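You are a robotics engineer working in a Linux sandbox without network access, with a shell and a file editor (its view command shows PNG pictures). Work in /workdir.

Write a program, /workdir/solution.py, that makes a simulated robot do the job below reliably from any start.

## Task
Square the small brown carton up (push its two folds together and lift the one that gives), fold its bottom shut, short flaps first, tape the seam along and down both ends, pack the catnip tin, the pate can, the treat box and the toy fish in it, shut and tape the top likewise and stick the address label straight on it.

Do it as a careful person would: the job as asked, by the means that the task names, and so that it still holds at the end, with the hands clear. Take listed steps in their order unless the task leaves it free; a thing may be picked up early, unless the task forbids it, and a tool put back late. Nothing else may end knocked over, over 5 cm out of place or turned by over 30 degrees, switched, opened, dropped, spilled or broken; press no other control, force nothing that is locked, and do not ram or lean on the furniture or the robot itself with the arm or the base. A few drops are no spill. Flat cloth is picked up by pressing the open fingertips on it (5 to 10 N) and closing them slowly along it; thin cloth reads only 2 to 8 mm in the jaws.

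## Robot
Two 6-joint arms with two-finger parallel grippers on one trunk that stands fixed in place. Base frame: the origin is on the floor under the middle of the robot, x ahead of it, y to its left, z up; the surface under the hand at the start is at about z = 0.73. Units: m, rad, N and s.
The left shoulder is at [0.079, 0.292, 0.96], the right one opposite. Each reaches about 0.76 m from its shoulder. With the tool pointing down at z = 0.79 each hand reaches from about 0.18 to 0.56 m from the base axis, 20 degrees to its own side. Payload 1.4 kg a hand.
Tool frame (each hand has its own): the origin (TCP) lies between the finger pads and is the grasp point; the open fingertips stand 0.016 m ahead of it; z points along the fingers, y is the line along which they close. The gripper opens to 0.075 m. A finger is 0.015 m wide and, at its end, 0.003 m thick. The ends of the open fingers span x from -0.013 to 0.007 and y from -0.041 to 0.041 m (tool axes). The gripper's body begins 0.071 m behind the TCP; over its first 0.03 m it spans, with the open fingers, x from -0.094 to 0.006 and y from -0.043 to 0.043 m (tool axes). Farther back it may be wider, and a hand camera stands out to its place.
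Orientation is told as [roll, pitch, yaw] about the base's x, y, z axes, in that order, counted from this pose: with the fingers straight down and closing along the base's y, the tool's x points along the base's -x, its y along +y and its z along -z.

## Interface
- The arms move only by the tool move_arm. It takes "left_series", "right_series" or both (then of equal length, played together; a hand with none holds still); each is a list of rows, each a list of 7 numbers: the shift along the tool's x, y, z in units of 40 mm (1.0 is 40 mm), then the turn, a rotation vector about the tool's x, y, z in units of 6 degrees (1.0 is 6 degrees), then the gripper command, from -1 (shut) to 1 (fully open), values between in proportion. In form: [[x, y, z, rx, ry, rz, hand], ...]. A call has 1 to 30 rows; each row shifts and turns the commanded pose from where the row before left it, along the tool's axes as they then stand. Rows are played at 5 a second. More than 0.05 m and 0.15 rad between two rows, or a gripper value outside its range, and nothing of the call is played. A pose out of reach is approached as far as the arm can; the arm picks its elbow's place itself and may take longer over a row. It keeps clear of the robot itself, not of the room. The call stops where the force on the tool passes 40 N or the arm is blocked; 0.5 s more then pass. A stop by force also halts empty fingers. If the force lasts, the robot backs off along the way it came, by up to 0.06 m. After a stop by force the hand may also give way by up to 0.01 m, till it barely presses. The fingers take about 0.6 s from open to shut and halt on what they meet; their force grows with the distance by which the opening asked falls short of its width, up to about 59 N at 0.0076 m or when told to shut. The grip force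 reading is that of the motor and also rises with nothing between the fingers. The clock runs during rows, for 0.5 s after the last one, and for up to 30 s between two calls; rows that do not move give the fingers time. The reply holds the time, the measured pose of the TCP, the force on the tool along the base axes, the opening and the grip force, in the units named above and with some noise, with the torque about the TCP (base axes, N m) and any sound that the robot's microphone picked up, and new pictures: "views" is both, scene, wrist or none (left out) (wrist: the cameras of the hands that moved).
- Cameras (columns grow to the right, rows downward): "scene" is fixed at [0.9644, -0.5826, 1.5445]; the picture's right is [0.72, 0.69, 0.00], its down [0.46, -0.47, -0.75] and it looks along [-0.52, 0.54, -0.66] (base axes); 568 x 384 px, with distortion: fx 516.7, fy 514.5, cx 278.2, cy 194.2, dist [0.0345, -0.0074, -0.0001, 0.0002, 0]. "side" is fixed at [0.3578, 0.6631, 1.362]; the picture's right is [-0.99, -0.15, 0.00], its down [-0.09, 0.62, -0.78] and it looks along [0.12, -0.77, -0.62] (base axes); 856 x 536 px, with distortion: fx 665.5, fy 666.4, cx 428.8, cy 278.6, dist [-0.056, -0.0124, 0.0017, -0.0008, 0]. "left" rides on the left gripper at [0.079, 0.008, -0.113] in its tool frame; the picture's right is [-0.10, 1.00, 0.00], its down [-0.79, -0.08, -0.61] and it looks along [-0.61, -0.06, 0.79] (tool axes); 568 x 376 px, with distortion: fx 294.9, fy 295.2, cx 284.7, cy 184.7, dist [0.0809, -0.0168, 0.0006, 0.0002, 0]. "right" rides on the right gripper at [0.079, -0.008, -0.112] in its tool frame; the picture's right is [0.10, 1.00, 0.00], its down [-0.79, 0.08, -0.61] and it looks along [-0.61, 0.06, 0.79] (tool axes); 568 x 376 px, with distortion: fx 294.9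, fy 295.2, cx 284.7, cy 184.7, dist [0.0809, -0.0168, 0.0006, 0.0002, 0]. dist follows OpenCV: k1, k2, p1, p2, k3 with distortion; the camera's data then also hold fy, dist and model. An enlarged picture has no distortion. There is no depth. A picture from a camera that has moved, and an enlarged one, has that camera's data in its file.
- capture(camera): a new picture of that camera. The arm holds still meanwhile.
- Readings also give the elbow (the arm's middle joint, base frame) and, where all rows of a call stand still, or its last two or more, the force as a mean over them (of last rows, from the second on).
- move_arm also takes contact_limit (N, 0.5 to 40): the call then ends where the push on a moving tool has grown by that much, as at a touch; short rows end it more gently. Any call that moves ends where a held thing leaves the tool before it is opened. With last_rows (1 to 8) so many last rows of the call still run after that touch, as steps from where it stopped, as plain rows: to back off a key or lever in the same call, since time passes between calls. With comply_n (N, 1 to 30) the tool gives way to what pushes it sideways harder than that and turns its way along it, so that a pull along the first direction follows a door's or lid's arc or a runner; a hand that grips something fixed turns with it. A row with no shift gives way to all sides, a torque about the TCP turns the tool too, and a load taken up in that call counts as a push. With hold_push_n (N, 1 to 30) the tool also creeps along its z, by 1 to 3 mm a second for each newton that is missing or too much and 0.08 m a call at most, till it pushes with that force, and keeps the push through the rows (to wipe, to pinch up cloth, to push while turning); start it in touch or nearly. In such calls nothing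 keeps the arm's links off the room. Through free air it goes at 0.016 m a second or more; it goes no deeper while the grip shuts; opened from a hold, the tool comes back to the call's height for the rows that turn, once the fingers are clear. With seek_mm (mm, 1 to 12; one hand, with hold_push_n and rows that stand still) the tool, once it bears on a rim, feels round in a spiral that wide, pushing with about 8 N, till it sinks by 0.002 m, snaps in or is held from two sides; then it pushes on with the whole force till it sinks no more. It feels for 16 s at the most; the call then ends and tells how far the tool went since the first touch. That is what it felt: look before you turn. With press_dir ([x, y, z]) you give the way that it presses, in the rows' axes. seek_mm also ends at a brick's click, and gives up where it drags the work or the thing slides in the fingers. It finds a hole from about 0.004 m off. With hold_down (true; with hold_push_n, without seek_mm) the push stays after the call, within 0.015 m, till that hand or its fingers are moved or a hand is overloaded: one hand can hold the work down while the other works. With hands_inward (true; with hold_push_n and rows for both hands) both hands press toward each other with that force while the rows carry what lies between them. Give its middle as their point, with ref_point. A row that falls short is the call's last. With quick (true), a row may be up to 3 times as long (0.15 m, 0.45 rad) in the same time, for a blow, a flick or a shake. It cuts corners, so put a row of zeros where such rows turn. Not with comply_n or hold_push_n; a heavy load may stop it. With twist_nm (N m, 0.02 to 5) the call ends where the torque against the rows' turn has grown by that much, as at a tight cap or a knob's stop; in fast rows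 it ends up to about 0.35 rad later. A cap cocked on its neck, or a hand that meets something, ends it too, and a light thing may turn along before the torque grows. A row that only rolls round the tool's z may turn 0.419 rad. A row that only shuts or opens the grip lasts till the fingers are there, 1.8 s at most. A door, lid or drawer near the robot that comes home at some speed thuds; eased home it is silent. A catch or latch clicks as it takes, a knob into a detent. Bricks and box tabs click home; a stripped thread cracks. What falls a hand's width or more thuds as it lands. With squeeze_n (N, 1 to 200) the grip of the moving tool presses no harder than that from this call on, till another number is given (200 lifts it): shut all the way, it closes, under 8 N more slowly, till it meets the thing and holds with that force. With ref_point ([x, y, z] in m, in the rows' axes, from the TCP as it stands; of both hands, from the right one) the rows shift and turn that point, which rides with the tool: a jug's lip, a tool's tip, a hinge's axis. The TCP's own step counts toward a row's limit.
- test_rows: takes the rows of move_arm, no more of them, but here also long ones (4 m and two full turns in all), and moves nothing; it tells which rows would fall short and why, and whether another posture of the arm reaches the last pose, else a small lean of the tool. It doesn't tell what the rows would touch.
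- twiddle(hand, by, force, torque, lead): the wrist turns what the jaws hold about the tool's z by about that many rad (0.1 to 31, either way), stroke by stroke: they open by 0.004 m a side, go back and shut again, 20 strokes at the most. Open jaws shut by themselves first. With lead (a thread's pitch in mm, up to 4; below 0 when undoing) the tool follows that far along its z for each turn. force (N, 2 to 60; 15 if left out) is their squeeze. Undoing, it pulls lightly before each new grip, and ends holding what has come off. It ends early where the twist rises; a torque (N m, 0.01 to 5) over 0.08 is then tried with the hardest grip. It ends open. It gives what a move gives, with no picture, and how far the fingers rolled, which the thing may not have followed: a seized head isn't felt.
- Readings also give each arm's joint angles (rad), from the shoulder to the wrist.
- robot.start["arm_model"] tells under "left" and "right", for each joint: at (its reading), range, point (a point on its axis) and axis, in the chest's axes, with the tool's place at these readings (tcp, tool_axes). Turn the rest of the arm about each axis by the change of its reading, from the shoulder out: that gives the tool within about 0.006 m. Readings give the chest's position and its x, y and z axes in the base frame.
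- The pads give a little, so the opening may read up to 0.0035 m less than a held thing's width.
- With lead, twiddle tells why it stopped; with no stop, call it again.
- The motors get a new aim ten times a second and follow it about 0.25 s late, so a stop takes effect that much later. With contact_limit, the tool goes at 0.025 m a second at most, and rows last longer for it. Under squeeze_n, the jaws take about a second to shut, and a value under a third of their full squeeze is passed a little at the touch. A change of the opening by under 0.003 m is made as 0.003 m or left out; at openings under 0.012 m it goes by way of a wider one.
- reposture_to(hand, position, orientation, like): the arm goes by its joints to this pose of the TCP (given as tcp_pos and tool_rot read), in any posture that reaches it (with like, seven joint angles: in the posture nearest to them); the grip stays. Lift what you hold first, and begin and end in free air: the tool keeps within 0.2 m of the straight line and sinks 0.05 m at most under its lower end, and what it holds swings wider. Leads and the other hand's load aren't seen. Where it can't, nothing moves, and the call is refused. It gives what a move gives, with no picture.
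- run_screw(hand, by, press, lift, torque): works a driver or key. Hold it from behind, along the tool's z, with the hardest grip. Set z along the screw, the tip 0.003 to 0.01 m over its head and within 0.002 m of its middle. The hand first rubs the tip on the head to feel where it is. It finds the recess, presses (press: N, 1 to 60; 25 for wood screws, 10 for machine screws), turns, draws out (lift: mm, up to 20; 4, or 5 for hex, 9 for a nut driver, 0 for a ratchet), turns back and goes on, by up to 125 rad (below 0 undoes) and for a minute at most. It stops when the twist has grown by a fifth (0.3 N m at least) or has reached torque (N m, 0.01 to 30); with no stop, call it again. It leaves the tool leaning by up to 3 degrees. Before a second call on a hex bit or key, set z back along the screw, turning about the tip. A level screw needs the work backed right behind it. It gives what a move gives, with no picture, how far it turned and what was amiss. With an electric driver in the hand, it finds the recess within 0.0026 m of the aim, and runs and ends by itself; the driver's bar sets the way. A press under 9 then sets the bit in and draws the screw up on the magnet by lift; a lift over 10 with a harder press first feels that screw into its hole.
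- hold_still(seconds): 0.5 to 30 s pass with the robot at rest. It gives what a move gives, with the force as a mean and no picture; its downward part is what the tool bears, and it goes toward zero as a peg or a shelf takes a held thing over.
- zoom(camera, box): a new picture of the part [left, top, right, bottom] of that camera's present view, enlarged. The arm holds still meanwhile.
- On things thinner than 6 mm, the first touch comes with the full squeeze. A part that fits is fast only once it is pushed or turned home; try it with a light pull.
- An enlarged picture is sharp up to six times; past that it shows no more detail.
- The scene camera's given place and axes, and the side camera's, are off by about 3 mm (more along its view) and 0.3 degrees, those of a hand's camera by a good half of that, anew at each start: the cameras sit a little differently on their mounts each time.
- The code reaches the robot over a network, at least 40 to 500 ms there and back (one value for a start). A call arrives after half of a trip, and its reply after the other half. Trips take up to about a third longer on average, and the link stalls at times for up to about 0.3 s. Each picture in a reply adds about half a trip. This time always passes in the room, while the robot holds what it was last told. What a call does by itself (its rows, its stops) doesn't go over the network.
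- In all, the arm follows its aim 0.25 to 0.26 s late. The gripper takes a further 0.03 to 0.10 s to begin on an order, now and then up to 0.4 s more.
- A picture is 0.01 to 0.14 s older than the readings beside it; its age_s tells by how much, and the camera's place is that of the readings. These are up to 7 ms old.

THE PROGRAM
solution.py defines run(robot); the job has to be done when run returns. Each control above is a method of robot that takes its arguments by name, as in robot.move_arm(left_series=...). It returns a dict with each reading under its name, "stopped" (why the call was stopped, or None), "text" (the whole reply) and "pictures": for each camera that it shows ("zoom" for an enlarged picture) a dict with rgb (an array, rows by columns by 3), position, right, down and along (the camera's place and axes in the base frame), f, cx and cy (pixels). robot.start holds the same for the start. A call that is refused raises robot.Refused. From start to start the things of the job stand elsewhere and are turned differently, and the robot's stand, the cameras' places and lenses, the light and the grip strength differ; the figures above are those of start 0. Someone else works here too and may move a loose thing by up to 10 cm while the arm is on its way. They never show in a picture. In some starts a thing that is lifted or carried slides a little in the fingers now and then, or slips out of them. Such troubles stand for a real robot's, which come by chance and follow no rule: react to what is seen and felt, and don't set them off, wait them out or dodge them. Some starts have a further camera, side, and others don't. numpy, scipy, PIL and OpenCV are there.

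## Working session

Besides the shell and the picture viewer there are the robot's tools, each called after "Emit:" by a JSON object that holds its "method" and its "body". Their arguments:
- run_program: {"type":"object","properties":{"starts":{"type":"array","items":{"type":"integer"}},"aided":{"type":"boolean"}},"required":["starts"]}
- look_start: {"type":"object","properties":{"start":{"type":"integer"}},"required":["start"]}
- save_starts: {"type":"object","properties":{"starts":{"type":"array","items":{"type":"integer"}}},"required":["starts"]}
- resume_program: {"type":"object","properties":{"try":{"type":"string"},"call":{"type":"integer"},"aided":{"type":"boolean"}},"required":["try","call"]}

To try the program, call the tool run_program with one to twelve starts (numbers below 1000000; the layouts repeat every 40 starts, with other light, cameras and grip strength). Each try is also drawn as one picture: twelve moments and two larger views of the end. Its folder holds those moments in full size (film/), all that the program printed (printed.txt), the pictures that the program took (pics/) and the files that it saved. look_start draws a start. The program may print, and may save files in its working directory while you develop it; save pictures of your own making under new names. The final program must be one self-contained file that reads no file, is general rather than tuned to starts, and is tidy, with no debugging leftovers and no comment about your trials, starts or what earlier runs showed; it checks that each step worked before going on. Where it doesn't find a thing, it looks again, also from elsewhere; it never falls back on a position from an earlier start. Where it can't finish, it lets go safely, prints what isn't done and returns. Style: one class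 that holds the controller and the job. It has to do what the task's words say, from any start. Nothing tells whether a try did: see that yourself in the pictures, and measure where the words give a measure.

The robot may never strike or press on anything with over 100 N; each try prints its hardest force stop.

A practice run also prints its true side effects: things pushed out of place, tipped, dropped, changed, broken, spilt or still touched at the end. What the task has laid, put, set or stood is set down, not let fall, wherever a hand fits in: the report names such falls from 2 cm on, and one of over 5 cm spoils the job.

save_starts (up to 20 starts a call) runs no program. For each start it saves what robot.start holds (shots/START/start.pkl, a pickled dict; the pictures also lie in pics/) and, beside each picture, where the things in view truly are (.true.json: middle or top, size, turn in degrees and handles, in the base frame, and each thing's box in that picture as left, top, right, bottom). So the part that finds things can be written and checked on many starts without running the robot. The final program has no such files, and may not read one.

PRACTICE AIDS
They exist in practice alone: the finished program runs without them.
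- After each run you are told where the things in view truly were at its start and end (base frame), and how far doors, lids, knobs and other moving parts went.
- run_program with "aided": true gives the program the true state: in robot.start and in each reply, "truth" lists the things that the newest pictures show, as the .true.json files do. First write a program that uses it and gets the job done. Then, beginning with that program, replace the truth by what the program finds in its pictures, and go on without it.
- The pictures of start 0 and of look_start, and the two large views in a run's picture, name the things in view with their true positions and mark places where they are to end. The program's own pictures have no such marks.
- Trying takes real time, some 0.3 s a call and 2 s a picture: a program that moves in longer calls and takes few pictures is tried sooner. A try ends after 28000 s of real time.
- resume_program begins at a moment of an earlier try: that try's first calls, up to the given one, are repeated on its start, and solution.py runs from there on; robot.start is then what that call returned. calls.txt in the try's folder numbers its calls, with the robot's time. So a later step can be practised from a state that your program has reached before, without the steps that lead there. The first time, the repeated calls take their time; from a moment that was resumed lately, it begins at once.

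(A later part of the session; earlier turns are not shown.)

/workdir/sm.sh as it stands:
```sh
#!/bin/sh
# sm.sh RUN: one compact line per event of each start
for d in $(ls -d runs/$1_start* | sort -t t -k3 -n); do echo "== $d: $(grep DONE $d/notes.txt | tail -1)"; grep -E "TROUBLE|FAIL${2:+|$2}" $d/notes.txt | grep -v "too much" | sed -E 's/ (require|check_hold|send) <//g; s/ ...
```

Emit:
{"method": "run_program", "body": {"starts": [66,111,95,4,5,9,12,14,16,17,18,19]}}

```text
start 66: the program ran to its end; ended at 954 s after 305 calls; force stops 0; side effects: none; picture: runs/067_start66/film.png
truly, at the start (base frame, m): small brown carton middle [0.328, 0.279, 0.734], turned -104.0 degrees; catnip tin middle [0.25, -0.118, 0.75], turned 22.0 degrees; small brown carton inside top [0.285, 0.29, 0.81], turned -104.0 degrees; pate can middle [0.337, -0.131, 0.747], turned -180.0 degrees; treat box middle [0.306, -0.028, 0.748], turned 82.0 degrees; toy fish middle [0.44, -0.181, 0.743], turned -172.0 degrees; address label middle [0.448, -0.07, 0.807], turned -99.0 degrees; small brown carton left bottom flap middle [0.253, 0.329, 0.74], turned to 0.0 degrees (shut 90.0, open 0.0); small brown carton left wall middle [0.336, 0.308, 0.74], turned to 2.0 degrees (shut 90.0, open 0.0); small brown carton front bottom flap middle [0.242, 0.301, 0.734], turned to 0.0 degrees (shut 90.0, open 0.0); small brown carton left top flap middle [0.418, 0.288, 0.74], turned to 0.0 degrees (shut 90.0, open 0.0); small brown carton right wall middle [0.285, 0.104, 0.736], turned to 2.0 degrees (shut 90.0, open 0.0); small brown carton back bottom flap middle [0.206, 0.155, 0.743], turned to 0.0 degrees (shut 90.0, open 0.0); small brown carton back wall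 middle [0.292, 0.134, 0.743], turned to 178.0 degrees (shut 90.0, open 0.0); small brown carton front top flap middle [0.415, 0.258, 0.734], turned to 0.0 degrees (shut 90.0, open 0.0); small brown carton right top flap middle [0.367, 0.084, 0.736], turned to -0.0 degrees (shut 90.0, open 0.0)
truly, at the end (base frame, m): small brown carton middle [0.306, 0.267, 0.734], turned -90.0 degrees; catnip tin middle [0.355, -0.455, 0.748], turned 22.0 degrees; small brown carton inside top [0.262, 0.266, 0.81], turned -90.0 degrees; pate can middle [0.267, -0.458, 0.745], turned -179.0 degrees; treat box middle [0.356, -0.366, 0.746], turned 83.0 degrees; toy fish middle [0.361, -0.541, 0.741], turned -174.0 degrees; address label middle [0.448, -0.07, 0.807], turned -99.0 degrees
truly, parts that move: small brown carton left bottom flap turns from 90 (shut) to 0 (open) degrees: 0 at the start, -12.5 to 0 on the way, -0.4 at the end; small brown carton left wall turns from 90 (shut) to 0 (open) degrees: 2 at the start, 2 to 24.2 on the way, 3 at the end; small brown carton front bottom flap turns from 90 (shut) to 0 (open) degrees: 0 at the start, 0 to 7.9 on the way, 0.4 at the end; small brown carton left top flap turns from 90 (shut) to 0 (open) degrees: 0 at the start, -0.2 to 0 on the way, -0.2 at the end; small brown carton right wall turns from 90 (shut) to 0 (open) degrees: 2 at the start, 2 to 24.2 on the way, 3 at the end; small brown carton back bottom flap turns from 90 (shut) to 0 (open) degrees: 0 at the start, -9.2 to 11.2 on the way, -1 at the end; small brown carton back wall turns from 90 (shut) to 0 (open) degrees: 178 at the start, 155.8 to 178 on the way, 177 at the end; small brown carton front top flap turns from 90 (shut) to 0 (open) degrees: 0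 at the start, 0 to 0.7 on the way, 0.5 at the end

start 111: the program ran to its end; ended at 2328 s after 942 calls; force stops 0; side effects: none; picture: runs/067_start111/film.png
truly, at the start (base frame, m): small brown carton middle [0.367, 0.299, 0.734], turned -87.0 degrees; catnip tin middle [0.222, 0.067, 0.75], turned -62.0 degrees; small brown carton inside top [0.322, 0.296, 0.81], turned -87.0 degrees; pate can middle [0.254, -0.126, 0.747], turned 167.0 degrees; treat box middle [0.324, -0.018, 0.748], turned 54.0 degrees; toy fish middle [0.358, -0.149, 0.743], turned 3.0 degrees; address label middle [0.483, -0.06, 0.807], turned -111.0 degrees; small brown carton right bottom flap middle [0.293, 0.114, 0.736], turned to -0.0 degrees (shut 90.0, open 0.0); small brown carton back bottom flap middle [0.287, 0.144, 0.743], turned to 0.0 degrees (shut 90.0, open 0.0); small brown carton left bottom flap middle [0.28, 0.324, 0.74], turned to 0.0 degrees (shut 90.0, open 0.0); small brown carton front bottom flap middle [0.278, 0.294, 0.734], turned to 0.0 degrees (shut 90.0, open 0.0); small brown carton left wall middle [0.365, 0.329, 0.74], turned to 2.0 degrees (shut 90.0, open 0.0); small brown carton back wall middle [0.376, 0.149, 0.743], turned to 178.0 degrees (shut 90.0, open 0.0); small brown carton left top flap middle [0.45, 0.334, 0.74], turned to 0.0 degrees (shut 90.0, open 0.0); small brown carton front top flap middle [0.456, 0.304, 0.734], turned to 0.0 degrees (shut 90.0, open 0.0); small brown carton right top flap middle [0.462, 0.124, 0.736], turned to -0.0 degrees (shut 90.0, open 0.0)
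truly, at the end (base frame, m): small brown carton middle [0.433, 0.012, 0.784], turned -147.0 degrees; catnip tin middle [0.427, 0.059, 0.756], turned -88.0 degrees; pate can middle [0.384, 0.03, 0.754], turned -18.0 degrees; treat box middle [0.38, 0.111, 0.754], turned 125.0 degrees; toy fish middle [0.318, 0.069, 0.75], turned 35.0 degrees; address label middle [0.368, 0.098, 0.84], turned -52.0 degrees
truly, parts that move: small brown carton right bottom flap turns from 90 (shut) to 0 (open) degrees: -0 at the start, -0 to 159.8 on the way, 89.7 at the end; small brown carton back bottom flap turns from 90 (shut) to 0 (open) degrees: 0 at the start, -14.4 to 90.5 on the way, 90 at the end; small brown carton left bottom flap turns from 90 (shut) to 0 (open) degrees: 0 at the start, 0 to 159.6 on the way, 89.7 at the end; small brown carton front bottom flap turns from 90 (shut) to 0 (open) degrees: 0 at the start, -6.5 to 90.5 on the way, 90 at the end; small brown carton left wall turns from 90 (shut) to 0 (open) degrees: 2 at the start, 2 to 135 on the way, 87.6 at the end; small brown carton back wall turns from 90 (shut) to 0 (open) degrees: 178 at the start, 45 to 178 on the way, 92.4 at the end; small brown carton left top flap turns from 90 (shut) to 0 (open) degrees: 0 at the start, -61.9 to 158.3 on the way, 95.7 at the end; small brown carton front top flap turns from 90 (shut) to 0 (open) degrees: 0 at the start, -60.7 to 90.5 on the way, 86.7 at the end

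start 95: the program ran to its end; ended at 1778 s after 761 calls; force stops 0; side effects: none; picture: runs/067_start95/film.png
truly, at the start (base frame, m): small brown carton middle [0.438, 0.264, 0.734], turned 172.0 degrees; catnip tin middle [0.25, -0.158, 0.75], turned 12.0 degrees; small brown carton inside top [0.444, 0.309, 0.81], turned 172.0 degrees; pate can middle [0.434, 0.088, 0.747], turned 86.0 degrees; treat box middle [0.351, -0.162, 0.748], turned 148.0 degrees; toy fish middle [0.236, -0.017, 0.743], turned -99.0 degrees; address label middle [0.49, -0.09, 0.807], turned -90.0 degrees; small brown carton back wall middle [0.289, 0.285, 0.743], turned to 178.0 degrees (shut 90.0, open 0.0); small brown carton back top flap middle [0.277, 0.197, 0.743], turned to 0.0 degrees (shut 90.0, open 0.0); small brown carton back bottom flap middle [0.302, 0.373, 0.743], turned to 0.0 degrees (shut 90.0, open 0.0); small brown carton right bottom flap middle [0.271, 0.373, 0.736], turned to -0.0 degrees (shut 90.0, open 0.0); small brown carton front top flap middle [0.426, 0.176, 0.734], turned to 0.0 degrees (shut 90.0, open 0.0); small brown carton left wall middle [0.468, 0.26, 0.74], turned to 2.0 degrees (shut 90.0, open 0.0); small brown carton left top flap middle [0.456, 0.176, 0.74], turned to 0.0 degrees (shut 90.0, open 0.0); small brown carton front bottom flap middle [0.45, 0.352, 0.734], turned to 0.0 degrees (shut 90.0, open 0.0); small brown carton left bottom flap middle [0.479, 0.345, 0.74], turned to 0.0 degrees (shut 90.0, open 0.0)
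truly, at the end (base frame, m): small brown carton middle [0.426, -0.009, 0.784], turned -148.0 degrees; catnip tin middle [0.425, 0.04, 0.756], turned 7.0 degrees; pate can middle [0.379, 0.012, 0.754], turned -70.0 degrees; treat box middle [0.375, 0.095, 0.754], turned 123.0 degrees; toy fish middle [0.313, 0.055, 0.75], turned -147.0 degrees; address label middle [0.4, 0.031, 0.837], turned -58.0 degrees
truly, parts that move: small brown carton back wall turns from 90 (shut) to 0 (open) degrees: 178 at the start, 45 to 178 on the way, 92.2 at the end; small brown carton back top flap turns from 90 (shut) to 0 (open) degrees: 0 at the start, -61.7 to 90.5 on the way, 90.4 at the end; small brown carton back bottom flap turns from 90 (shut) to 0 (open) degrees: 0 at the start, -24.1 to 90.6 on the way, 90 at the end; small brown carton right bottom flap turns from 90 (shut) to 0 (open) degrees: -0 at the start, -0.1 to 160.6 on the way, 89.7 at the end; small brown carton front top flap turns from 90 (shut) to 0 (open) degrees: 0 at the start, -61 to 90.5 on the way, 90.5 at the end; small brown carton left wall turns from 90 (shut) to 0 (open) degrees: 2 at the start, 2 to 119.9 on the way, 87.8 at the end; small brown carton left top flap turns from 90 (shut) to 0 (open) degrees: 0 at the start, -61.2 to 160.9 on the way, 97.2 at the end; small brown carton front bottom flap turns from 90 (shut) to 0 (open) degrees: 0 at the start, -8 to 90.5 on the way, 90 at the end

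start 4: the program ran to its end; ended at 1627 s after 739 calls; force stops 0; side effects: none; picture: runs/067_start4/film.png
truly, at the start (base frame, m): small brown carton middle [0.353, 0.236, 0.734], turned -74.0 degrees; catnip tin middle [0.214, 0.108, 0.75], turned -174.0 degrees; small brown carton inside top [0.31, 0.223, 0.81], turned -74.0 degrees; pate can middle [0.276, -0.156, 0.747], turned -6.0 degrees; treat box middle [0.433, -0.081, 0.748], turned 174.0 degrees; toy fish middle [0.375, -0.194, 0.743], turned 116.0 degrees; address label middle [0.532, -0.157, 0.807], turned -107.0 degrees; small brown carton left wall middle [0.344, 0.265, 0.74], turned to 2.0 degrees (shut 90.0, open 0.0); small brown carton left bottom flap middle [0.263, 0.241, 0.74], turned to 0.0 degrees (shut 90.0, open 0.0); small brown carton front bottom flap middle [0.268, 0.211, 0.734], turned to 0.0 degrees (shut 90.0, open 0.0); small brown carton left top flap middle [0.426, 0.289, 0.74], turned to 0.0 degrees (shut 90.0, open 0.0); small brown carton front top flap middle [0.438, 0.261, 0.734], turned to 0.0 degrees (shut 90.0, open 0.0); small brown carton back wall middle [0.395, 0.092, 0.743], turned to 178.0 degrees (shut 90.0, open 0.0); small brown carton back bottom flap middle [0.31, 0.067, 0.743], turned to 0.0 degrees (shut 90.0, open 0.0); small brown carton right wall middle [0.404, 0.063, 0.736], turned to 2.0 degrees (shut 90.0, open 0.0); small brown carton back top flap middle [0.48, 0.117, 0.743], turned to 0.0 degrees (shut 90.0, open 0.0)
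truly, at the end (base frame, m): small brown carton middle [0.493, 0.078, 0.784], turned -50.0 degrees; catnip tin middle [0.442, 0.064, 0.759], turned -82.0 degrees; small brown carton inside top [0.432, 0.027, 0.744], turned -50.0 degrees; pate can middle [0.476, 0.024, 0.756], turned -93.0 degrees; treat box middle [0.398, 0.012, 0.76], turned 38.0 degrees; toy fish middle [0.445, -0.047, 0.756], turned -50.0 degrees; address label middle [0.532, -0.157, 0.807], turned -107.0 degrees; small brown carton back top flap middle [0.366, -0.037, 0.876], turned to -34.4 degrees (shut 90.0, open 0.0); small brown carton back wall middle [0.38, -0.026, 0.792], turned to 92.6 degrees (shut 90.0, open 0.0); small brown carton back bottom flap middle [0.407, -0.003, 0.738], turned to 86.9 degrees (shut 90.0, open 0.0); small brown carton left top flap middle [0.357, 0.125, 0.868], turned to -31.7 degrees (shut 90.0, open 0.0); small brown carton right top flap middle [0.522, -0.068, 0.867], turned to -31.5 degrees (shut 90.0, open 0.0); small brown carton left wall middle [0.368, 0.108, 0.788], turned to 87.4 degrees (shut 90.0, open 0.0); small brown carton right wall middle [0.505, -0.056, 0.788], turned to 87.4 degrees (shut 90.0, open 0.0); small brown carton right bottom flap middle [0.477, -0.029, 0.742], turned to 89.9 degrees (shut 90.0, open 0.0); small brown carton left bottom flap middle [0.391, 0.078, 0.741], turned to 89.9 degrees (shut 90.0, open 0.0)
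truly, parts that move: small brown carton left wall turns from 90 (shut) to 0 (open) degrees: 2 at the start, 2 to 135 on the way, 87.4 at the end; small brown carton left bottom flap turns from 90 (shut) to 0 (open) degrees: 0 at the start, 0 to 159.8 on the way, 89.9 at the end; small brown carton front bottom flap turns from 90 (shut) to 0 (open) degrees: 0 at the start, -3.1 to 90.5 on the way, 90.2 at the end; small brown carton left top flap turns from 90 (shut) to 0 (open) degrees: 0 at the start, -63 to 1.2 on the way, -31.7 at the end; small brown carton front top flap turns from 90 (shut) to 0 (open) degrees: 0 at the start, -61.4 to 2.9 on the way, -32.3 at the end; small brown carton back wall turns from 90 (shut) to 0 (open) degrees: 178 at the start, 45 to 178 on the way, 92.6 at the end; small brown carton back bottom flap turns from 90 (shut) to 0 (open) degrees: 0 at the start, -17 to 90.6 on the way, 86.9 at the end; small brown carton right wall turns from 90 (shut) to 0 (open) degrees: 2 at the start, 2 to 135 on the way, 87.4 at the end

start 5: the program ran to its end; ended at 1706 s after 731 calls; force stops 0; side effects: none; picture: runs/067_start5/film.png
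truly, at the start (base frame, m): small brown carton middle [0.537, 0.112, 0.734], turned -97.0 degrees; catnip tin middle [0.411, -0.237, 0.75], turned -90.0 degrees; small brown carton inside top [0.493, 0.117, 0.81], turned -97.0 degrees; pate can middle [0.42, -0.315, 0.747], turned -177.0 degrees; treat box middle [0.526, -0.195, 0.748], turned -180.0 degrees; toy fish middle [0.528, -0.31, 0.743], turned 59.0 degrees; address label middle [0.658, -0.239, 0.807], turned -69.0 degrees; small brown carton front bottom flap middle [0.449, 0.122, 0.734], turned to 0.0 degrees (shut 90.0, open 0.0); small brown carton left bottom flap middle [0.456, 0.152, 0.74], turned to 0.0 degrees (shut 90.0, open 0.0); small brown carton back bottom flap middle [0.431, -0.027, 0.743], turned to 0.0 degrees (shut 90.0, open 0.0); small brown carton right bottom flap middle [0.432, -0.057, 0.736], turned to -0.0 degrees (shut 90.0, open 0.0); small brown carton left wall middle [0.54, 0.142, 0.74], turned to 2.0 degrees (shut 90.0, open 0.0); small brown carton back wall middle [0.52, -0.037, 0.743], turned to 178.0 degrees (shut 90.0, open 0.0); small brown carton right wall middle [0.516, -0.067, 0.736], turned to 2.0 degrees (shut 90.0, open 0.0); small brown carton left top flap middle [0.625, 0.132, 0.74], turned to 0.0 degrees (shut 90.0, open 0.0); small brown carton front top flap middle [0.625, 0.102, 0.734], turned to 0.0 degrees (shut 90.0, open 0.0)
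truly, at the end (base frame, m): small brown carton middle [0.455, -0.015, 0.784], turned -155.0 degrees; catnip tin middle [0.458, 0.036, 0.757], turned -100.0 degrees; pate can middle [0.411, 0.014, 0.754], turned -50.0 degrees; toy fish middle [0.35, 0.057, 0.75], turned -154.0 degrees; address label middle [0.434, 0.023, 0.837], turned -66.0 degrees
truly, parts that move: small brown carton front bottom flap turns from 90 (shut) to 0 (open) degrees: 0 at the start, -1.5 to 90.5 on the way, 90 at the end; small brown carton left bottom flap turns from 90 (shut) to 0 (open) degrees: 0 at the start, 0 to 160.7 on the way, 89.7 at the end; small brown carton back bottom flap turns from 90 (shut) to 0 (open) degrees: 0 at the start, -15.8 to 90.5 on the way, 90 at the end; small brown carton right bottom flap turns from 90 (shut) to 0 (open) degrees: -0 at the start, -0 to 162.8 on the way, 89.7 at the end; small brown carton left wall turns from 90 (shut) to 0 (open) degrees: 2 at the start, 2 to 106.5 on the way, 87.5 at the end; small brown carton back wall turns from 90 (shut) to 0 (open) degrees: 178 at the start, 45 to 178 on the way, 92.5 at the end; small brown carton right wall turns from 90 (shut) to 0 (open) degrees: 2 at the start, 2 to 135 on the way, 87.5 at the end; small brown carton left top flap turns from 90 (shut) to 0 (open) degrees: 0 at the start, -62 to 160.3 on the way, 96.9 at the end

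start 9: the program ran to its end; ended at 1390 s after 587 calls; force stops 0; side effects: none; picture: runs/067_start9/film.png
truly, at the start (base frame, m): small brown carton middle [0.386, 0.184, 0.734], turned -88.0 degrees; catnip tin middle [0.315, -0.132, 0.75], turned 44.0 degrees; small brown carton inside top [0.341, 0.183, 0.81], turned -88.0 degrees; pate can middle [0.376, -0.234, 0.747], turned 81.0 degrees; treat box middle [0.411, -0.149, 0.748], turned -55.0 degrees; toy fish middle [0.575, -0.089, 0.743], turned -155.0 degrees; address label middle [0.559, -0.229, 0.807], turned -118.0 degrees; small brown carton left wall middle [0.385, 0.214, 0.74], turned to 2.0 degrees (shut 90.0, open 0.0); small brown carton left bottom flap middle [0.3, 0.211, 0.74], turned to 0.0 degrees (shut 90.0, open 0.0); small brown carton front bottom flap middle [0.297, 0.181, 0.734], turned to 0.0 degrees (shut 90.0, open 0.0); small brown carton left top flap middle [0.47, 0.217, 0.74], turned to 0.0 degrees (shut 90.0, open 0.0); small brown carton front top flap middle [0.475, 0.187, 0.734], turned to 0.0 degrees (shut 90.0, open 0.0); small brown carton back wall middle [0.392, 0.034, 0.743], turned to 178.0 degrees (shut 90.0, open 0.0); small brown carton back bottom flap middle [0.303, 0.031, 0.743], turned to 0.0 degrees (shut 90.0, open 0.0); small brown carton right wall middle [0.393, 0.004, 0.736], turned to 2.0 degrees (shut 90.0, open 0.0); small brown carton right bottom flap middle [0.308, 0.001, 0.736], turned to -0.0 degrees (shut 90.0, open 0.0)
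truly, at the end (base frame, m): small brown carton middle [0.472, 0.037, 0.784], turned -51.0 degrees; catnip tin middle [0.427, 0.026, 0.756], turned 135.0 degrees; small brown carton inside top [0.412, -0.01, 0.74], turned -51.0 degrees; pate can middle [0.502, -0.388, 0.757], turned -18.0 degrees; treat box middle [0.382, -0.027, 0.754], turned 39.0 degrees; toy fish middle [0.427, -0.086, 0.751], turned -51.0 degrees; address label middle [0.559, -0.229, 0.807], turned -118.0 degrees; red tape gun middle [0.296, 0.432, 0.761], turned -77.0 degrees; small brown carton left top flap middle [0.334, 0.086, 0.864], turned to -31.8 degrees (shut 90.0, open 0.0); small brown carton front top flap middle [0.488, 0.05, 0.868], turned to -31.3 degrees (shut 90.0, open 0.0); small brown carton left wall middle [0.348, 0.071, 0.784], turned to 87.4 degrees (shut 90.0, open 0.0); carton leaflet middle [0.744, 0.209, 0.865], turned -83.0 degrees; small brown carton right top flap middle [0.494, -0.111, 0.864], turned to -31.0 degrees (shut 90.0, open 0.0)
truly, parts that move: small brown carton left wall turns from 90 (shut) to 0 (open) degrees: 2 at the start, 2 to 135 on the way, 87.4 at the end; small brown carton left bottom flap turns from 90 (shut) to 0 (open) degrees: 0 at the start, 0 to 160.7 on the way, 90 at the end; small brown carton front bottom flap turns from 90 (shut) to 0 (open) degrees: 0 at the start, -3.8 to 90.5 on the way, 90.3 at the end; small brown carton left top flap turns from 90 (shut) to 0 (open) degrees: 0 at the start, -62 to 1.3 on the way, -31.8 at the end; small brown carton front top flap turns from 90 (shut) to 0 (open) degrees: 0 at the start, -60.5 to 2.4 on the way, -31.3 at the end; small brown carton back wall turns from 90 (shut) to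 0 (open) degrees: 178 at the start, 45 to 178 on the way, 92.6 at the end; small brown carton back bottom flap turns from 90 (shut) to 0 (open) degrees: 0 at the start, -13.7 to 90.5 on the way, 90.3 at the end; small brown carton right wall turns from 90 (shut) to 0 (open) degrees: 2 at the start, 2 to 135 on the way, 87.4 at the end

start 12: the program ran to its end; ended at 1757 s after 749 calls; force stops 0; side effects: none; picture: runs/067_start12/film.png
truly, at the start (base frame, m): small brown carton middle [0.447, 0.195, 0.734], turned -74.0 degrees; catnip tin middle [0.365, -0.11, 0.75], turned -66.0 degrees; small brown carton inside top [0.404, 0.183, 0.81], turned -74.0 degrees; pate can middle [0.395, -0.232, 0.747], turned -44.0 degrees; treat box middle [0.522, -0.13, 0.748], turned -167.0 degrees; toy fish middle [0.527, -0.244, 0.743], turned 27.0 degrees; address label middle [0.623, -0.12, 0.807], turned -98.0 degrees; small brown carton left bottom flap middle [0.357, 0.201, 0.74], turned to 0.0 degrees (shut 90.0, open 0.0); small brown carton front bottom flap middle [0.361, 0.171, 0.734], turned to 0.0 degrees (shut 90.0, open 0.0); small brown carton left wall middle [0.438, 0.224, 0.74], turned to 2.0 degrees (shut 90.0, open 0.0); small brown carton back bottom flap middle [0.402, 0.027, 0.743], turned to 0.0 degrees (shut 90.0, open 0.0); small brown carton right bottom flap middle [0.414, -0.001, 0.736], turned to -0.0 degrees (shut 90.0, open 0.0); small brown carton back wall middle [0.488, 0.051, 0.743], turned to 178.0 degrees (shut 90.0, open 0.0); small brown carton left top flap middle [0.52, 0.247, 0.74], turned to 0.0 degrees (shut 90.0, open 0.0); small brown carton front top flap middle [0.532, 0.219, 0.734],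 turned to 0.0 degrees (shut 90.0, open 0.0); small brown carton right wall middle [0.496, 0.022, 0.736], turned to 2.0 degrees (shut 90.0, open 0.0)
truly, at the end (base frame, m): small brown carton middle [0.447, -0.018, 0.784], turned -156.0 degrees; catnip tin middle [0.451, 0.035, 0.757], turned -92.0 degrees; pate can middle [0.405, 0.009, 0.753], turned 124.0 degrees; treat box middle [0.409, 0.086, 0.754], turned -65.0 degrees; address label middle [0.423, 0.024, 0.837], turned -65.0 degrees
truly, parts that move: small brown carton left bottom flap turns from 90 (shut) to 0 (open) degrees: 0 at the start, 0 to 160.5 on the way, 89.7 at the end; small brown carton front bottom flap turns from 90 (shut) to 0 (open) degrees: 0 at the start, -4.3 to 90.6 on the way, 90 at the end; small brown carton left wall turns from 90 (shut) to 0 (open) degrees: 2 at the start, 2 to 135 on the way, 87.4 at the end; small brown carton back bottom flap turns from 90 (shut) to 0 (open) degrees: 0 at the start, -16.4 to 90.5 on the way, 90 at the end; small brown carton right bottom flap turns from 90 (shut) to 0 (open) degrees: -0 at the start, -0 to 161.6 on the way, 89.7 at the end; small brown carton back wall turns from 90 (shut) to 0 (open) degrees: 178 at the start, 45 to 178 on the way, 92.6 at the end; small brown carton left top flap turns from 90 (shut) to 0 (open) degrees: 0 at the start, -61.8 to 161.1 on the way, 97.2 at the end; small brown carton front top flap turns from 90 (shut) to 0 (open) degrees: 0 at the start, -60.1 to 90.5 on the way, 90.4 at the end

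start 14: the program ran to its end; ended at 1772 s after 783 calls; force stops 0; side effects: none; picture: runs/067_start14/film.png
truly, at the start (base frame, m): catnip tin middle [0.268, -0.289, 0.75], turned -109.0 degrees; small brown carton inside top [0.398, 0.089, 0.81], turned -112.0 degrees; pate can middle [0.27, -0.375, 0.747], turned -157.0 degrees; treat box middle [0.349, -0.229, 0.748], turned -23.0 degrees; toy fish middle [0.414, -0.374, 0.743], turned 33.0 degrees; address label middle [0.552, -0.34, 0.807], turned -120.0 degrees; small brown carton back bottom flap middle [0.302, -0.034, 0.743], turned to 0.0 degrees (shut 90.0, open 0.0); small brown carton front bottom flap middle [0.357, 0.106, 0.734], turned to 0.0 degrees (shut 90.0, open 0.0); small brown carton left bottom flap middle [0.371, 0.132, 0.74], turned to 0.0 degrees (shut 90.0, open 0.0); small brown carton right bottom flap middle [0.294, -0.063, 0.736], turned to -0.0 degrees (shut 90.0, open 0.0); small brown carton back wall middle [0.384, -0.067, 0.743], turned to 178.0 degrees (shut 90.0, open 0.0); small brown carton left wall middle [0.45, 0.101, 0.74], turned to 2.0 degrees (shut 90.0, open 0.0); small brown carton back top flap middle [0.467, -0.099, 0.743], turned to 0.0 degrees (shut 90.0, open 0.0); small brown carton front top flap middle [0.522, 0.04, 0.734], turned to 0.0 degrees (shut 90.0, open 0.0); small brown carton left top flap middle [0.529, 0.07, 0.74], turned to 0.0 degrees (shut 90.0, open 0.0); small brown carton right top flap middle [0.452, -0.126, 0.736], turned to -0.0 degrees (shut 90.0, open 0.0)
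truly, at the end (base frame, m): small brown carton middle [0.446, -0.017, 0.784], turned -156.0 degrees; catnip tin middle [0.451, 0.034, 0.757], turned -143.0 degrees; pate can middle [0.404, 0.011, 0.753], turned -28.0 degrees; treat box middle [0.408, 0.086, 0.754], turned -66.0 degrees; toy fish middle [0.339, 0.056, 0.75], turned 25.0 degrees; address label middle [0.398, 0.076, 0.837], turned -66.0 degrees
truly, parts that move: small brown carton back bottom flap turns from 90 (shut) to 0 (open) degrees: 0 at the start, -16.7 to 90.5 on the way, 90 at the end; small brown carton front bottom flap turns from 90 (shut) to 0 (open) degrees: 0 at the start, -5.5 to 90.5 on the way, 90 at the end; small brown carton left bottom flap turns from 90 (shut) to 0 (open) degrees: 0 at the start, 0 to 160.2 on the way, 89.7 at the end; small brown carton right bottom flap turns from 90 (shut) to 0 (open) degrees: -0 at the start, -0 to 160.4 on the way, 89.7 at the end; small brown carton back wall turns from 90 (shut) to 0 (open) degrees: 178 at the start, 46.6 to 178 on the way, 92.6 at the end; small brown carton left wall turns from 90 (shut) to 0 (open) degrees: 2 at the start, 2 to 133.4 on the way, 87.4 at the end; small brown carton back top flap turns from 90 (shut) to 0 (open) degrees: 0 at the start, -61 to 90.5 on the way, 90.4 at the end; small brown carton front top flap turns from 90 (shut) to 0 (open) degrees: 0 at the start, -60.2 to 90.5 on the way, 90.4 at the end

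start 16: the program ran to its end; ended at 2033 s after 842 calls; force stops 0; side effects: none; picture: runs/067_start16/film.png
truly, at the start (base frame, m): small brown carton middle [0.437, 0.204, 0.734], turned -83.0 degrees; catnip tin middle [0.315, -0.107, 0.75], turned -179.0 degrees; small brown carton inside top [0.393, 0.199, 0.81], turned -83.0 degrees; pate can middle [0.387, -0.122, 0.747], turned -76.0 degrees; treat box middle [0.493, -0.119, 0.748], turned -170.0 degrees; toy fish middle [0.417, -0.216, 0.743], turned -131.0 degrees; address label middle [0.624, -0.154, 0.807], turned -126.0 degrees; small brown carton left bottom flap middle [0.349, 0.224, 0.74], turned to 0.0 degrees (shut 90.0, open 0.0); small brown carton front bottom flap middle [0.349, 0.194, 0.734], turned to 0.0 degrees (shut 90.0, open 0.0); small brown carton left wall middle [0.434, 0.234, 0.74], turned to 2.0 degrees (shut 90.0, open 0.0); small brown carton left top flap middle [0.518, 0.244, 0.74], turned to 0.0 degrees (shut 90.0, open 0.0); small brown carton front top flap middle [0.525, 0.215, 0.734], turned to 0.0 degrees (shut 90.0, open 0.0); small brown carton back bottom flap middle [0.367, 0.045, 0.743], turned to 0.0 degrees (shut 90.0, open 0.0); small brown carton back wall middle [0.455, 0.055, 0.743], turned to 178.0 degrees (shut 90.0, open 0.0); small brown carton back top flap middle [0.543, 0.066, 0.743], turned to 0.0 degrees (shut 90.0, open 0.0); red tape gun middle [0.483, 0.451, 0.761], turned 0.0 degrees
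truly, at the end (base frame, m): small brown carton middle [0.45, -0.029, 0.784], turned -159.0 degrees; catnip tin middle [0.457, 0.022, 0.757], turned 159.0 degrees; small brown carton inside top [0.422, 0.043, 0.74], turned -159.0 degrees; pate can middle [0.409, 0.001, 0.753], turned 86.0 degrees; treat box middle [0.418, 0.078, 0.754], turned 113.0 degrees; toy fish middle [0.349, 0.05, 0.75], turned -157.0 degrees; address label middle [0.405, 0.072, 0.837], turned -68.0 degrees
truly, parts that move: small brown carton left bottom flap turns from 90 (shut) to 0 (open) degrees: 0 at the start, 0 to 160 on the way, 89.7 at the end; small brown carton front bottom flap turns from 90 (shut) to 0 (open) degrees: 0 at the start, -3.3 to 90.5 on the way, 90 at the end; small brown carton left wall turns from 90 (shut) to 0 (open) degrees: 2 at the start, 2 to 135 on the way, 87.4 at the end; small brown carton left top flap turns from 90 (shut) to 0 (open) degrees: 0 at the start, -62.4 to 161.7 on the way, 97.7 at the end; small brown carton front top flap turns from 90 (shut) to 0 (open) degrees: 0 at the start, -59.9 to 90.5 on the way, 90.4 at the end; small brown carton back bottom flap turns from 90 (shut) to 0 (open) degrees: 0 at the start, -16.6 to 90.6 on the way, 90 at the end; small brown carton back wall turns from 90 (shut) to 0 (open) degrees: 178 at the start, 45 to 178 on the way, 92.6 at the end; small brown carton back top flap turns from 90 (shut) to 0 (open) degrees: 0 at the start, -61.3 to 90.4 on the way, 90.3 at the end

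start 17: the program ran to its end; ended at 1003 s after 473 calls; force stops 0; side effects: kitten carton back is still touched; kitten carton back bottom is still touched; craft tape gun is still touched; picture: runs/067_start17/film.png
truly, at the start (base frame, m): small brown carton middle [0.372, 0.07, 0.734], turned -88.0 degrees; catnip tin middle [0.333, -0.26, 0.75], turned -99.0 degrees; small brown carton inside top [0.328, 0.068, 0.81], turned -88.0 degrees; pate can middle [0.324, -0.353, 0.747], turned -142.0 degrees; treat box middle [0.562, -0.168, 0.748], turned 37.0 degrees; toy fish middle [0.427, -0.259, 0.743], turned 65.0 degrees; address label middle [0.57, -0.303, 0.807], turned -109.0 degrees; small brown carton left bottom flap middle [0.287, 0.097, 0.74], turned to 0.0 degrees (shut 90.0, open 0.0); small brown carton front bottom flap middle [0.284, 0.067, 0.734], turned to 0.0 degrees (shut 90.0, open 0.0); small brown carton right bottom flap middle [0.292, -0.113, 0.736], turned to -0.0 degrees (shut 90.0, open 0.0); small brown carton left wall middle [0.372, 0.1, 0.74], turned to 2.0 degrees (shut 90.0, open 0.0); small brown carton right wall middle [0.377, -0.111, 0.736], turned to 2.0 degrees (shut 90.0, open 0.0); small brown carton back bottom flap middle [0.288, -0.083, 0.743], turned to 0.0 degrees (shut 90.0, open 0.0); small brown carton back wall middle [0.376, -0.08, 0.743], turned to 178.0 degrees (shut 90.0, open 0.0); small brown carton right top flap middle [0.462, -0.108, 0.736], turned to -0.0 degrees (shut 90.0, open 0.0); small brown carton back top flap middle [0.465, -0.078, 0.743], turned to 0.0 degrees (shut 90.0, open 0.0)
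truly, at the end (base frame, m): small brown carton middle [0.372, 0.141, 0.858], turned -154.0 degrees; catnip tin middle [0.347, -0.451, 0.748], turned -105.0 degrees; small brown carton inside top [0.405, 0.072, 0.903], turned -154.0 degrees; pate can middle [0.324, -0.353, 0.747], turned -142.0 degrees; treat box middle [0.283, -0.538, 0.746], turned -21.0 degrees; toy fish middle [0.435, -0.454, 0.741], turned 96.0 degrees; address label middle [0.57, -0.303, 0.807], turned -109.0 degrees; small brown carton back bottom flap middle [0.416, 0.034, 0.909], turned to 90.5 degrees (shut 90.0, open 0.0); small brown carton back wall middle [0.433, 0.0, 0.858], turned to 92.4 degrees (shut 90.0, open 0.0); red tape gun middle [0.583, 0.149, 1.009], turned -157.0 degrees; small brown carton right bottom flap middle [0.341, 0.039, 0.9], turned to 97.5 degrees (shut 90.0, open 0.0); small brown carton left bottom flap middle [0.464, 0.102, 0.9], turned to 98.0 degrees (shut 90.0, open 0.0); small brown carton front bottom flap middle [0.388, 0.107, 0.909], turned to 90.5 degrees (shut 90.0, open 0.0); small brown carton right wall middle [0.306, 0.024, 0.858], turned to 87.6 degrees (shut 90.0, open 0.0); small brown carton back top flap middle [0.433, 0.0, 0.77], turned to -0.2 degrees (shut 90.0, open 0.0); small brown carton left wall middle [0.499, 0.117, 0.858], turned to 87.6 degrees (shut 90.0, open 0.0)
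truly, parts that move: small brown carton left bottom flap turns from 90 (shut) to 0 (open) degrees: 0 at the start, -0.5 to 163.1 on the way, 98 at the end; small brown carton front bottom flap turns from 90 (shut) to 0 (open) degrees: 0 at the start, -2.6 to 90.5 on the way, 90.5 at the end; small brown carton right bottom flap turns from 90 (shut) to 0 (open) degrees: -0 at the start, -0 to 162.5 on the way, 97.5 at the end; small brown carton left wall turns from 90 (shut) to 0 (open) degrees: 2 at the start, 2 to 135 on the way, 87.6 at the end; small brown carton right wall turns from 90 (shut) to 0 (open) degrees: 2 at the start, 2 to 88.7 on the way, 87.6 at the end; small brown carton back bottom flap turns from 90 (shut) to 0 (open) degrees: 0 at the start, -15 to 90.6 on the way, 90.5 at the end; small brown carton back wall turns from 90 (shut) to 0 (open) degrees: 178 at the start, 45 to 178 on the way, 92.4 at the end; small brown carton right top flap turns from 90 (shut) to 0 (open) degrees: -0 at the start, -0 to -0 on the way, 0 at the end

start 18: the program ran to its end; ended at 1733 s after 773 calls; force stops 0; side effects: none; picture: runs/067_start18/film.png
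truly, at the start (base frame, m): small brown carton middle [0.515, 0.071, 0.734], turned -121.0 degrees; catnip tin middle [0.269, -0.251, 0.75], turned -81.0 degrees; small brown carton inside top [0.477, 0.095, 0.81], turned -121.0 degrees; pate can middle [0.377, -0.385, 0.747], turned 113.0 degrees; treat box middle [0.419, -0.216, 0.748], turned -70.0 degrees; toy fish middle [0.597, -0.151, 0.743], turned 67.0 degrees; address label middle [0.518, -0.365, 0.807], turned -58.0 degrees; small brown carton right wall middle [0.421, -0.082, 0.736], turned to 2.0 degrees (shut 90.0, open 0.0); small brown carton back bottom flap middle [0.361, -0.01, 0.743], turned to 0.0 degrees (shut 90.0, open 0.0); small brown carton right bottom flap middle [0.348, -0.038, 0.736], turned to -0.0 degrees (shut 90.0, open 0.0); small brown carton back wall middle [0.437, -0.057, 0.743], turned to 178.0 degrees (shut 90.0, open 0.0); small brown carton right top flap middle [0.493, -0.127, 0.736], turned to -0.0 degrees (shut 90.0, open 0.0); small brown carton back top flap middle [0.512, -0.103, 0.743], turned to 0.0 degrees (shut 90.0, open 0.0); small brown carton front bottom flap middle [0.439, 0.118, 0.734], turned to 0.0 degrees (shut 90.0, open 0.0); label feeder middle [0.54, -0.351, 0.769], turned -58.0 degrees; small brown carton left bottom flap middle [0.458, 0.141, 0.74], turned to 0.0 degrees (shut 90.0, open 0.0)
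truly, at the end (base frame, m): small brown carton middle [0.441, -0.033, 0.784], turned -159.0 degrees; small brown carton inside top [0.414, 0.039, 0.74], turned -159.0 degrees; toy fish middle [0.338, 0.047, 0.75], turned 22.0 degrees; address label middle [0.423, 0.005, 0.837], turned -69.0 degrees
truly, parts that move: small brown carton right wall turns from 90 (shut) to 0 (open) degrees: 2 at the start, 2 to 89.2 on the way, 87.4 at the end; small brown carton back bottom flap turns from 90 (shut) to 0 (open) degrees: 0 at the start, -13.3 to 90.5 on the way, 90 at the end; small brown carton right bottom flap turns from 90 (shut) to 0 (open) degrees: -0 at the start, -0 to 162.3 on the way, 89.8 at the end; small brown carton back wall turns from 90 (shut) to 0 (open) degrees: 178 at the start, 45 to 178 on the way, 92.6 at the end; small brown carton right top flap turns from 90 (shut) to 0 (open) degrees: -0 at the start, -60.7 to 161.9 on the way, 97.5 at the end; small brown carton back top flap turns from 90 (shut) to 0 (open) degrees: 0 at the start, -61.1 to 90.5 on the way, 90.4 at the end; small brown carton front bottom flap turns from 90 (shut) to 0 (open) degrees: 0 at the start, -5.5 to 90.4 on the way, 90 at the end; small brown carton left bottom flap turns from 90 (shut) to 0 (open) degrees: 0 at the start, 0 to 159.4 on the way, 89.7 at the end

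start 19: the program ran to its end; ended at 1952 s after 882 calls; force stops 0; side effects: none; picture: runs/067_start19/film.png
truly, at the start (base frame, m): small brown carton middle [0.41, 0.14, 0.734], turned -90.0 degrees; catnip tin middle [0.317, -0.217, 0.75], turned -81.0 degrees; small brown carton inside top [0.365, 0.14, 0.81], turned -90.0 degrees; pate can middle [0.282, -0.295, 0.747], turned -84.0 degrees; treat box middle [0.436, -0.187, 0.748], turned 42.0 degrees; toy fish middle [0.593, -0.144, 0.743], turned -6.0 degrees; address label middle [0.54, -0.24, 0.807], turned -90.0 degrees; small brown carton left bottom flap middle [0.325, 0.17, 0.74], turned to 0.0 degrees (shut 90.0, open 0.0); small brown carton left wall middle [0.41, 0.17, 0.74], turned to 2.0 degrees (shut 90.0, open 0.0); small brown carton front bottom flap middle [0.321, 0.14, 0.734], turned to 0.0 degrees (shut 90.0, open 0.0); small brown carton left top flap middle [0.495, 0.17, 0.74], turned to 0.0 degrees (shut 90.0, open 0.0); small brown carton right bottom flap middle [0.325, -0.04, 0.736], turned to -0.0 degrees (shut 90.0, open 0.0); small brown carton right wall middle [0.41, -0.04, 0.736], turned to 2.0 degrees (shut 90.0, open 0.0); small brown carton front top flap middle [0.499, 0.14, 0.734], turned to 0.0 degrees (shut 90.0, open 0.0); small brown carton back bottom flap middle [0.321, -0.01, 0.743], turned to 0.0 degrees (shut 90.0, open 0.0); small brown carton back wall middle [0.41, -0.01, 0.743], turned to 178.0 degrees (shut 90.0, open 0.0)
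truly, at the end (base frame, m): small brown carton middle [0.447, -0.017, 0.784], turned -157.0 degrees; catnip tin middle [0.446, 0.033, 0.756], turned -114.0 degrees; small brown carton inside top [0.416, 0.053, 0.74], turned -157.0 degrees; pate can middle [0.4, 0.009, 0.754], turned 76.0 degrees; treat box middle [0.407, 0.089, 0.754], turned -65.0 degrees; toy fish middle [0.34, 0.055, 0.75], turned 23.0 degrees; address label middle [0.424, 0.025, 0.837], turned -66.0 degrees
truly, parts that move: small brown carton left bottom flap turns from 90 (shut) to 0 (open) degrees: 0 at the start, 0 to 162.2 on the way, 89.7 at the end; small brown carton left wall turns from 90 (shut) to 0 (open) degrees: 2 at the start, 2 to 135 on the way, 87.4 at the end; small brown carton front bottom flap turns from 90 (shut) to 0 (open) degrees: 0 at the start, -3.7 to 90.5 on the way, 90 at the end; small brown carton left top flap turns from 90 (shut) to 0 (open) degrees: 0 at the start, -61.8 to 160.1 on the way, 96.5 at the end; small brown carton right bottom flap turns from 90 (shut) to 0 (open) degrees: -0 at the start, -0 to 161.2 on the way, 89.7 at the end; small brown carton right wall turns from 90 (shut) to 0 (open) degrees: 2 at the start, 2 to 135 on the way, 87.4 at the end; small brown carton front top flap turns from 90 (shut) to 0 (open) degrees: 0 at the start, -60.1 to 90.5 on the way, 90.4 at the end; small brown carton back bottom flap turns from 90 (shut) to 0 (open) degrees: 0 at the start, -18.1 to 90.5 on the way, 90 at the end
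```

```bash
cd /workdir; sh sm.sh 067
```

```text
== runs/067_start4: [728 1607s] DONE pack real 2686 cpu 166
331 the roller has left its way roll < tape_seam
392 the tape does not stick roll < tape_seam
463 the roller is stuck roll < tape_seam
735 the flap is not between the fingers pinch < shift_carton < g < carry
== runs/067_start5: [729 1705s] DONE stick_label real 2719 cpu 152
== runs/067_start9: [372 783s] DONE turn_over real 1480 cpu 82
492 the pate can is not in the hand travel < reach < stow
510 the pate can is nowhere to be seen find < attempt < find < back_off
534 the pate can is nowhere to be seen find < attempt < find < see < attempt < see < pick_up < stow
558 the pate can is nowhere to be seen find < attempt < find < see < attempt < see < pick_up < stow
583 the pate can is nowhere to be seen find < attempt < find < see < attempt < see < pick_up < stow
== runs/067_start12: [747 1756s] DONE stick_label real 2887 cpu 172
438 the treat box is not where it was pick_up < stow
== runs/067_start14: [781 1772s] DONE stick_label real 2873 cpu 180
418 the treat box is not in the hand travel < reach < stow
438 the treat box is not in the hand travel < reach < stow
453 the treat box is not where it was pick_up < set_aside < stow
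== runs/067_start16: [840 2032s] DONE stick_label real 3078 cpu 174
50 the catnip tin is not where it was pick_up < set_aside
241 the tape gun is not where it was pick_up < take_gun < carry
685 the tape has torn roll < tape_seam
702 the tape gun is not where it was pick_up < take_gun < tape_seam
== runs/067_start17: [260 568s] DONE fold_long_flaps real 1072 cpu 74
49 the catnip tin is not where it was pick_up < set_aside
291 the tape does not stick roll < tape_seam
344 the tape does not stick roll < tape_seam
399 the tape does not stick roll < tape_seam
469 the tape has torn roll < tape_seam
== runs/067_start18: [771 1733s] DONE stick_label real 2799 cpu 168
76 the toy fish is not where it was pick_up < set_aside
634 the tape has torn roll < tape_seam
== runs/067_start19: [880 1952s] DONE stick_label real 3154 cpu 191
443 the treat box is not in the hand stay < look < views < see_carton < attempt < see_carton < stow
502 the pate can is not in the hand stay < look < views < see_carton < attempt < see_carton < stow
681 the tape has torn roll < tape_seam
741 the tape has torn roll < tape_seam
757 the tape gun is not where it was pick_up < take_gun < tape_seam
== runs/067_start66: [106 257s] DONE clear_mat real 530 cpu 44
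255 a fold has slipped off the fingertips check < push_folds < g
299 the carton's way is blocked carry
300 the carton's way is blocked carry
301 the carton's way is blocked carry
== runs/067_start95: [759 1778s] DONE stick_label real 2895 cpu 213
== runs/067_start111: [940 2327s] DONE stick_label real 3427 cpu 229
```

```bash
cd /workdir; cat w/m4.py; for n in 4 17 16 18 19 111 5; do echo "== $n"; grep -E "see grip|see tape gun|TROUBLE|cut|\] tape|DONE (tape|turn_gun)" runs/067_start$n/notes.txt | sed -E 's/ [0-9]+s\]/]/; s/ require.*//; s/ +/ /g' | cut -c1-60 | tr '\n' ';' ; echo; done
```

```text
import sys,glob,re
K=int(sys.argv[2]) if len(sys.argv)>2 else 10; K0=int(sys.argv[3]) if len(sys.argv)>3 else 0
for f in sorted(glob.glob('runs/%s_start*/notes.txt'%sys.argv[1])):
    cur=[]; hd=''
    def fl():
        if cur: print(f.split('start')[1][:-10].rjust(3),hd,' '.join(cur[K0:K])); cur.clear()
    for l in open(f):
        m=re.search(r'roll (-?\d+) \[\s*(\S+)\.\s+(\S+)\.\s+(\S+)\.\] (.*)',l)
        if m: cur.append('%s,%s,%s%s'%(m[2],m[3],m[4],{'None':'','rip':'r'}.get(m[5],'<'+m[5]+'>')))
        elif 'see grip' in l: fl(); hd=' '.join(l.split()[-2:])
        elif 'grip true' in l: hd+=' t'+re.sub(r'\s+','',l.split('true')[1].split('seen')[0]).replace('.',',')
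        elif 'TROUBLE' in l and cur: cur.append('TROUBLE'); fl()
        elif ' cut ' in l: cur.append(l.split('] ')[1].strip())
    fl()
== 4
[42] see tape gun 0.79 [0.258 0.421] -3;[218] see tape gun 0.55 [0.258 0.422] -2;[231] see tape gun 0.6 [0.231 0.465] -75;[232] DONE turn_gun real 960 cpu 67;[302] see tape gun 0.66 [0.233 0.463] -76;[312] see grip 0.49 1.2;[331] TROUBLE the roller has left its way;[363] see tape gun 0.67 [0.232 0.459] -75;[372] see grip 0.51 2.5;[392] TROUBLE the tape does not stick;[421] see tape gun 0.66 [0.232 0.457] -77;[430] see grip 0.5 1.9;[463] TROUBLE the roller is stuck;[481] see tape gun 0.67 [0.231 0.456] -76;[489] see grip 0.5 2.5;[528] cut 0.43 snap;[543] tape [58 49 50 45 50 39 46 38 46 31 45 30 45 31 48 33 ;[544] DONE tape_end real 2142 cpu 118;[735] TROUBLE the flap is not between the fingers;
== 17
[42] see tape gun 0.8 [0.317 0.265] 8;[49] TROUBLE the catnip tin is not where it was;[199] see tape gun 0.59 [0.316 0.265] 7;[211] see tape gun 0.63 [0.286 0.44 ] -93;[212] DONE turn_gun real 899 cpu 65;[262] see tape gun 0.65 [0.287 0.437] -93;[271] see grip 0.48 0.6;[291] TROUBLE the tape does not stick;[316] see tape gun 0.69 [0.285 0.439] -93;[324] see grip 0.51 0.6;[344] TROUBLE the tape does not stick;[371] see tape gun 0.63 [0.286 0.439] -94;[380] see grip 0.53 0.0;[399] TROUBLE the tape does not stick;[426] see tape gun 0.7 [0.291 0.439] -95;[435] see grip 0.52 0.0;[469] TROUBLE the tape has torn;
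== 16
[42] see tape gun 0.76 [0.386 0.445] -7;[50] TROUBLE the catnip tin is not where it was;[241] see tape gun 0.66 [0.384 0.429] 0;[241] TROUBLE the tape gun is not where it was;[244] see tape gun 0.6 [0.383 0.43 ] 0;[259] see tape gun 0.66 [0.286 0.557] -70;[260] DONE turn_gun real 1084 cpu 68;[311] see tape gun 0.71 [0.289 0.554] -70;[320] see grip 0.52 0.6;[355] cut 0.67 snap;[368] tape [36 39 35 38 33 35 29 33 30 31 31 32 30 29 34 34 ;[369] DONE tape_end real 1540 cpu 83;[660] see tape gun 0.68 [0.293 0.552] -73;[673] see grip 0.53 1.9;[685] TROUBLE the tape has torn;[702] see tape gun 0.66 [0.297 0.536] -74;[702] TROUBLE the tape gun is not where it was;[708] see tape gun 0.69 [0.297 0.536] -74;[717] see grip 0.51 1.2;[753] cut 0.67 snap;[767] tape [30 27 25 23 24 19 25 19 26 18 27 19 31 22 34 24 ;[768] DONE tape_end real 2873 cpu 166;[771] see tape gun 0.64 [0.297 0.534] -75;[787] see tape gun 0.63 [0.382 0.447] -7;
== 18
[42] see tape gun 0.79 [0.32 0.262] 6;[76] TROUBLE the toy fish is not where it was;[215] see tape gun 0.49 [0.32 0.264] 6;[228] see tape gun 0.59 [0.274 0.436] -87;[229] DONE turn_gun real 940 cpu 69;[280] see tape gun 0.7 [0.274 0.435] -87;[294] see grip 0.49 1.9;[332] cut 0.51 snap;[344] tape [16 14 13 12 11 9 9 8 10 8 13 9 17 12 22 20 26 26;[345] DONE tape_end real 1394 cpu 85;[613] see tape gun 0.71 [0.273 0.437] -87;[623] see grip 0.48 3.1;[634] TROUBLE the tape has torn;[649] see tape gun 0.68 [0.274 0.433] -89;[660] see grip 0.46 1.2;[697] cut 0.59 snap;[709] tape [ 9 4 4 -1 2 -3 4 -3 9 -2 11 0 17 5 22 12 28 21 3;[710] DONE tape_end real 2634 cpu 163;[713] see tape gun 0.65 [0.272 0.427] -91;[727] see tape gun 0.49 [0.32 0.266] 6;
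== 19
[42] see tape gun 0.78 [0.342 0.318] 2;[211] see tape gun 0.54 [0.343 0.321] 1;[224] see tape gun 0.62 [0.263 0.479] -82;[225] DONE turn_gun real 963 cpu 69;[275] see tape gun 0.69 [0.263 0.478] -82;[286] see grip 0.51 0.6;[321] cut 0.67 snap;[334] tape [26 24 22 21 20 17 17 15 18 15 19 16 22 19 28 27 ;[335] DONE tape_end real 1385 cpu 85;[443] TROUBLE the treat box is not in the hand check_hold < ;[502] TROUBLE the pate can is not in the hand check_hold < s;[638] see tape gun 0.65 [0.264 0.469] -84;[649] see grip 0.47 1.2;[681] TROUBLE the tape has torn;[697] see tape gun 0.69 [0.263 0.473] -85;[707] see grip 0.46 1.2;[741] TROUBLE the tape has torn;[757] see tape gun 0.64 [0.264 0.457] -87;[757] TROUBLE the tape gun is not where it was;[763] see tape gun 0.68 [0.264 0.457] -87;[773] see grip 0.52 0.6;[808] cut 0.67 snap;[820] tape [16 7 9 2 7 0 10 0 13 0 18 1 24 9 28 17 35 25 40 ;[821] DONE tape_end real 2983 cpu 185;[824] see tape gun 0.62 [0.265 0.45 ] -90;[835] see tape gun 0.49 [0.343 0.318] 1;
== 111
[42] see tape gun 0.74 [0.309 0.49 ] 0;[230] see tape gun 0.56 [0.313 0.492] 2;[243] see tape gun 0.63 [0.152 0.58 ] -46;[244] DONE turn_gun real 1091 cpu 102;[295] see tape gun 0.69 [0.153 0.58 ] -47;[306] see grip 0.51 2.5;[342] cut 0.67 snap;[354] tape [25 18 20 17 19 14 17 13 18 14 21 17 24 20 31 29 ;[355] DONE tape_end real 1559 cpu 119;[688] see tape gun 0.71 [0.152 0.582] -47;[699] see grip 0.46 3.7;[736] cut 0.59 snap;[748] tape [50 33 49 26 46 22 47 16 45 12 44 10 45 12 47 15 ;[749] DONE tape_end real 2915 cpu 211;[752] see tape gun 0.63 [0.154 0.584] -47;[764] see tape gun 0.6 [0.31 0.492] -1;
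== 5
[42] see tape gun 0.78 [0.419 0.332] 3;[198] see tape gun 0.59 [0.419 0.332] 3;[213] see tape gun 0.65 [0.321 0.485] -87;[214] DONE turn_gun real 929 cpu 62;[265] see tape gun 0.72 [0.322 0.484] -87;[274] see grip 0.47 0.6;[310] cut 0.67 snap;[322] tape [35 30 32 27 30 25 28 23 25 26 29 27 35 30 41 39 ;[323] DONE tape_end real 1353 cpu 76;[607] see tape gun 0.71 [0.321 0.485] -87;[617] see grip 0.53 0.6;[653] cut 0.67 snap;[665] tape [22 16 16 12 14 6 15 7 18 7 19 11 25 18 32 24 36 ;[666] DONE tape_end real 2543 cpu 147;[669] see tape gun 0.63 [0.321 0.489] -87;[682] see tape gun 0.55 [0.419 0.332] 2;
```

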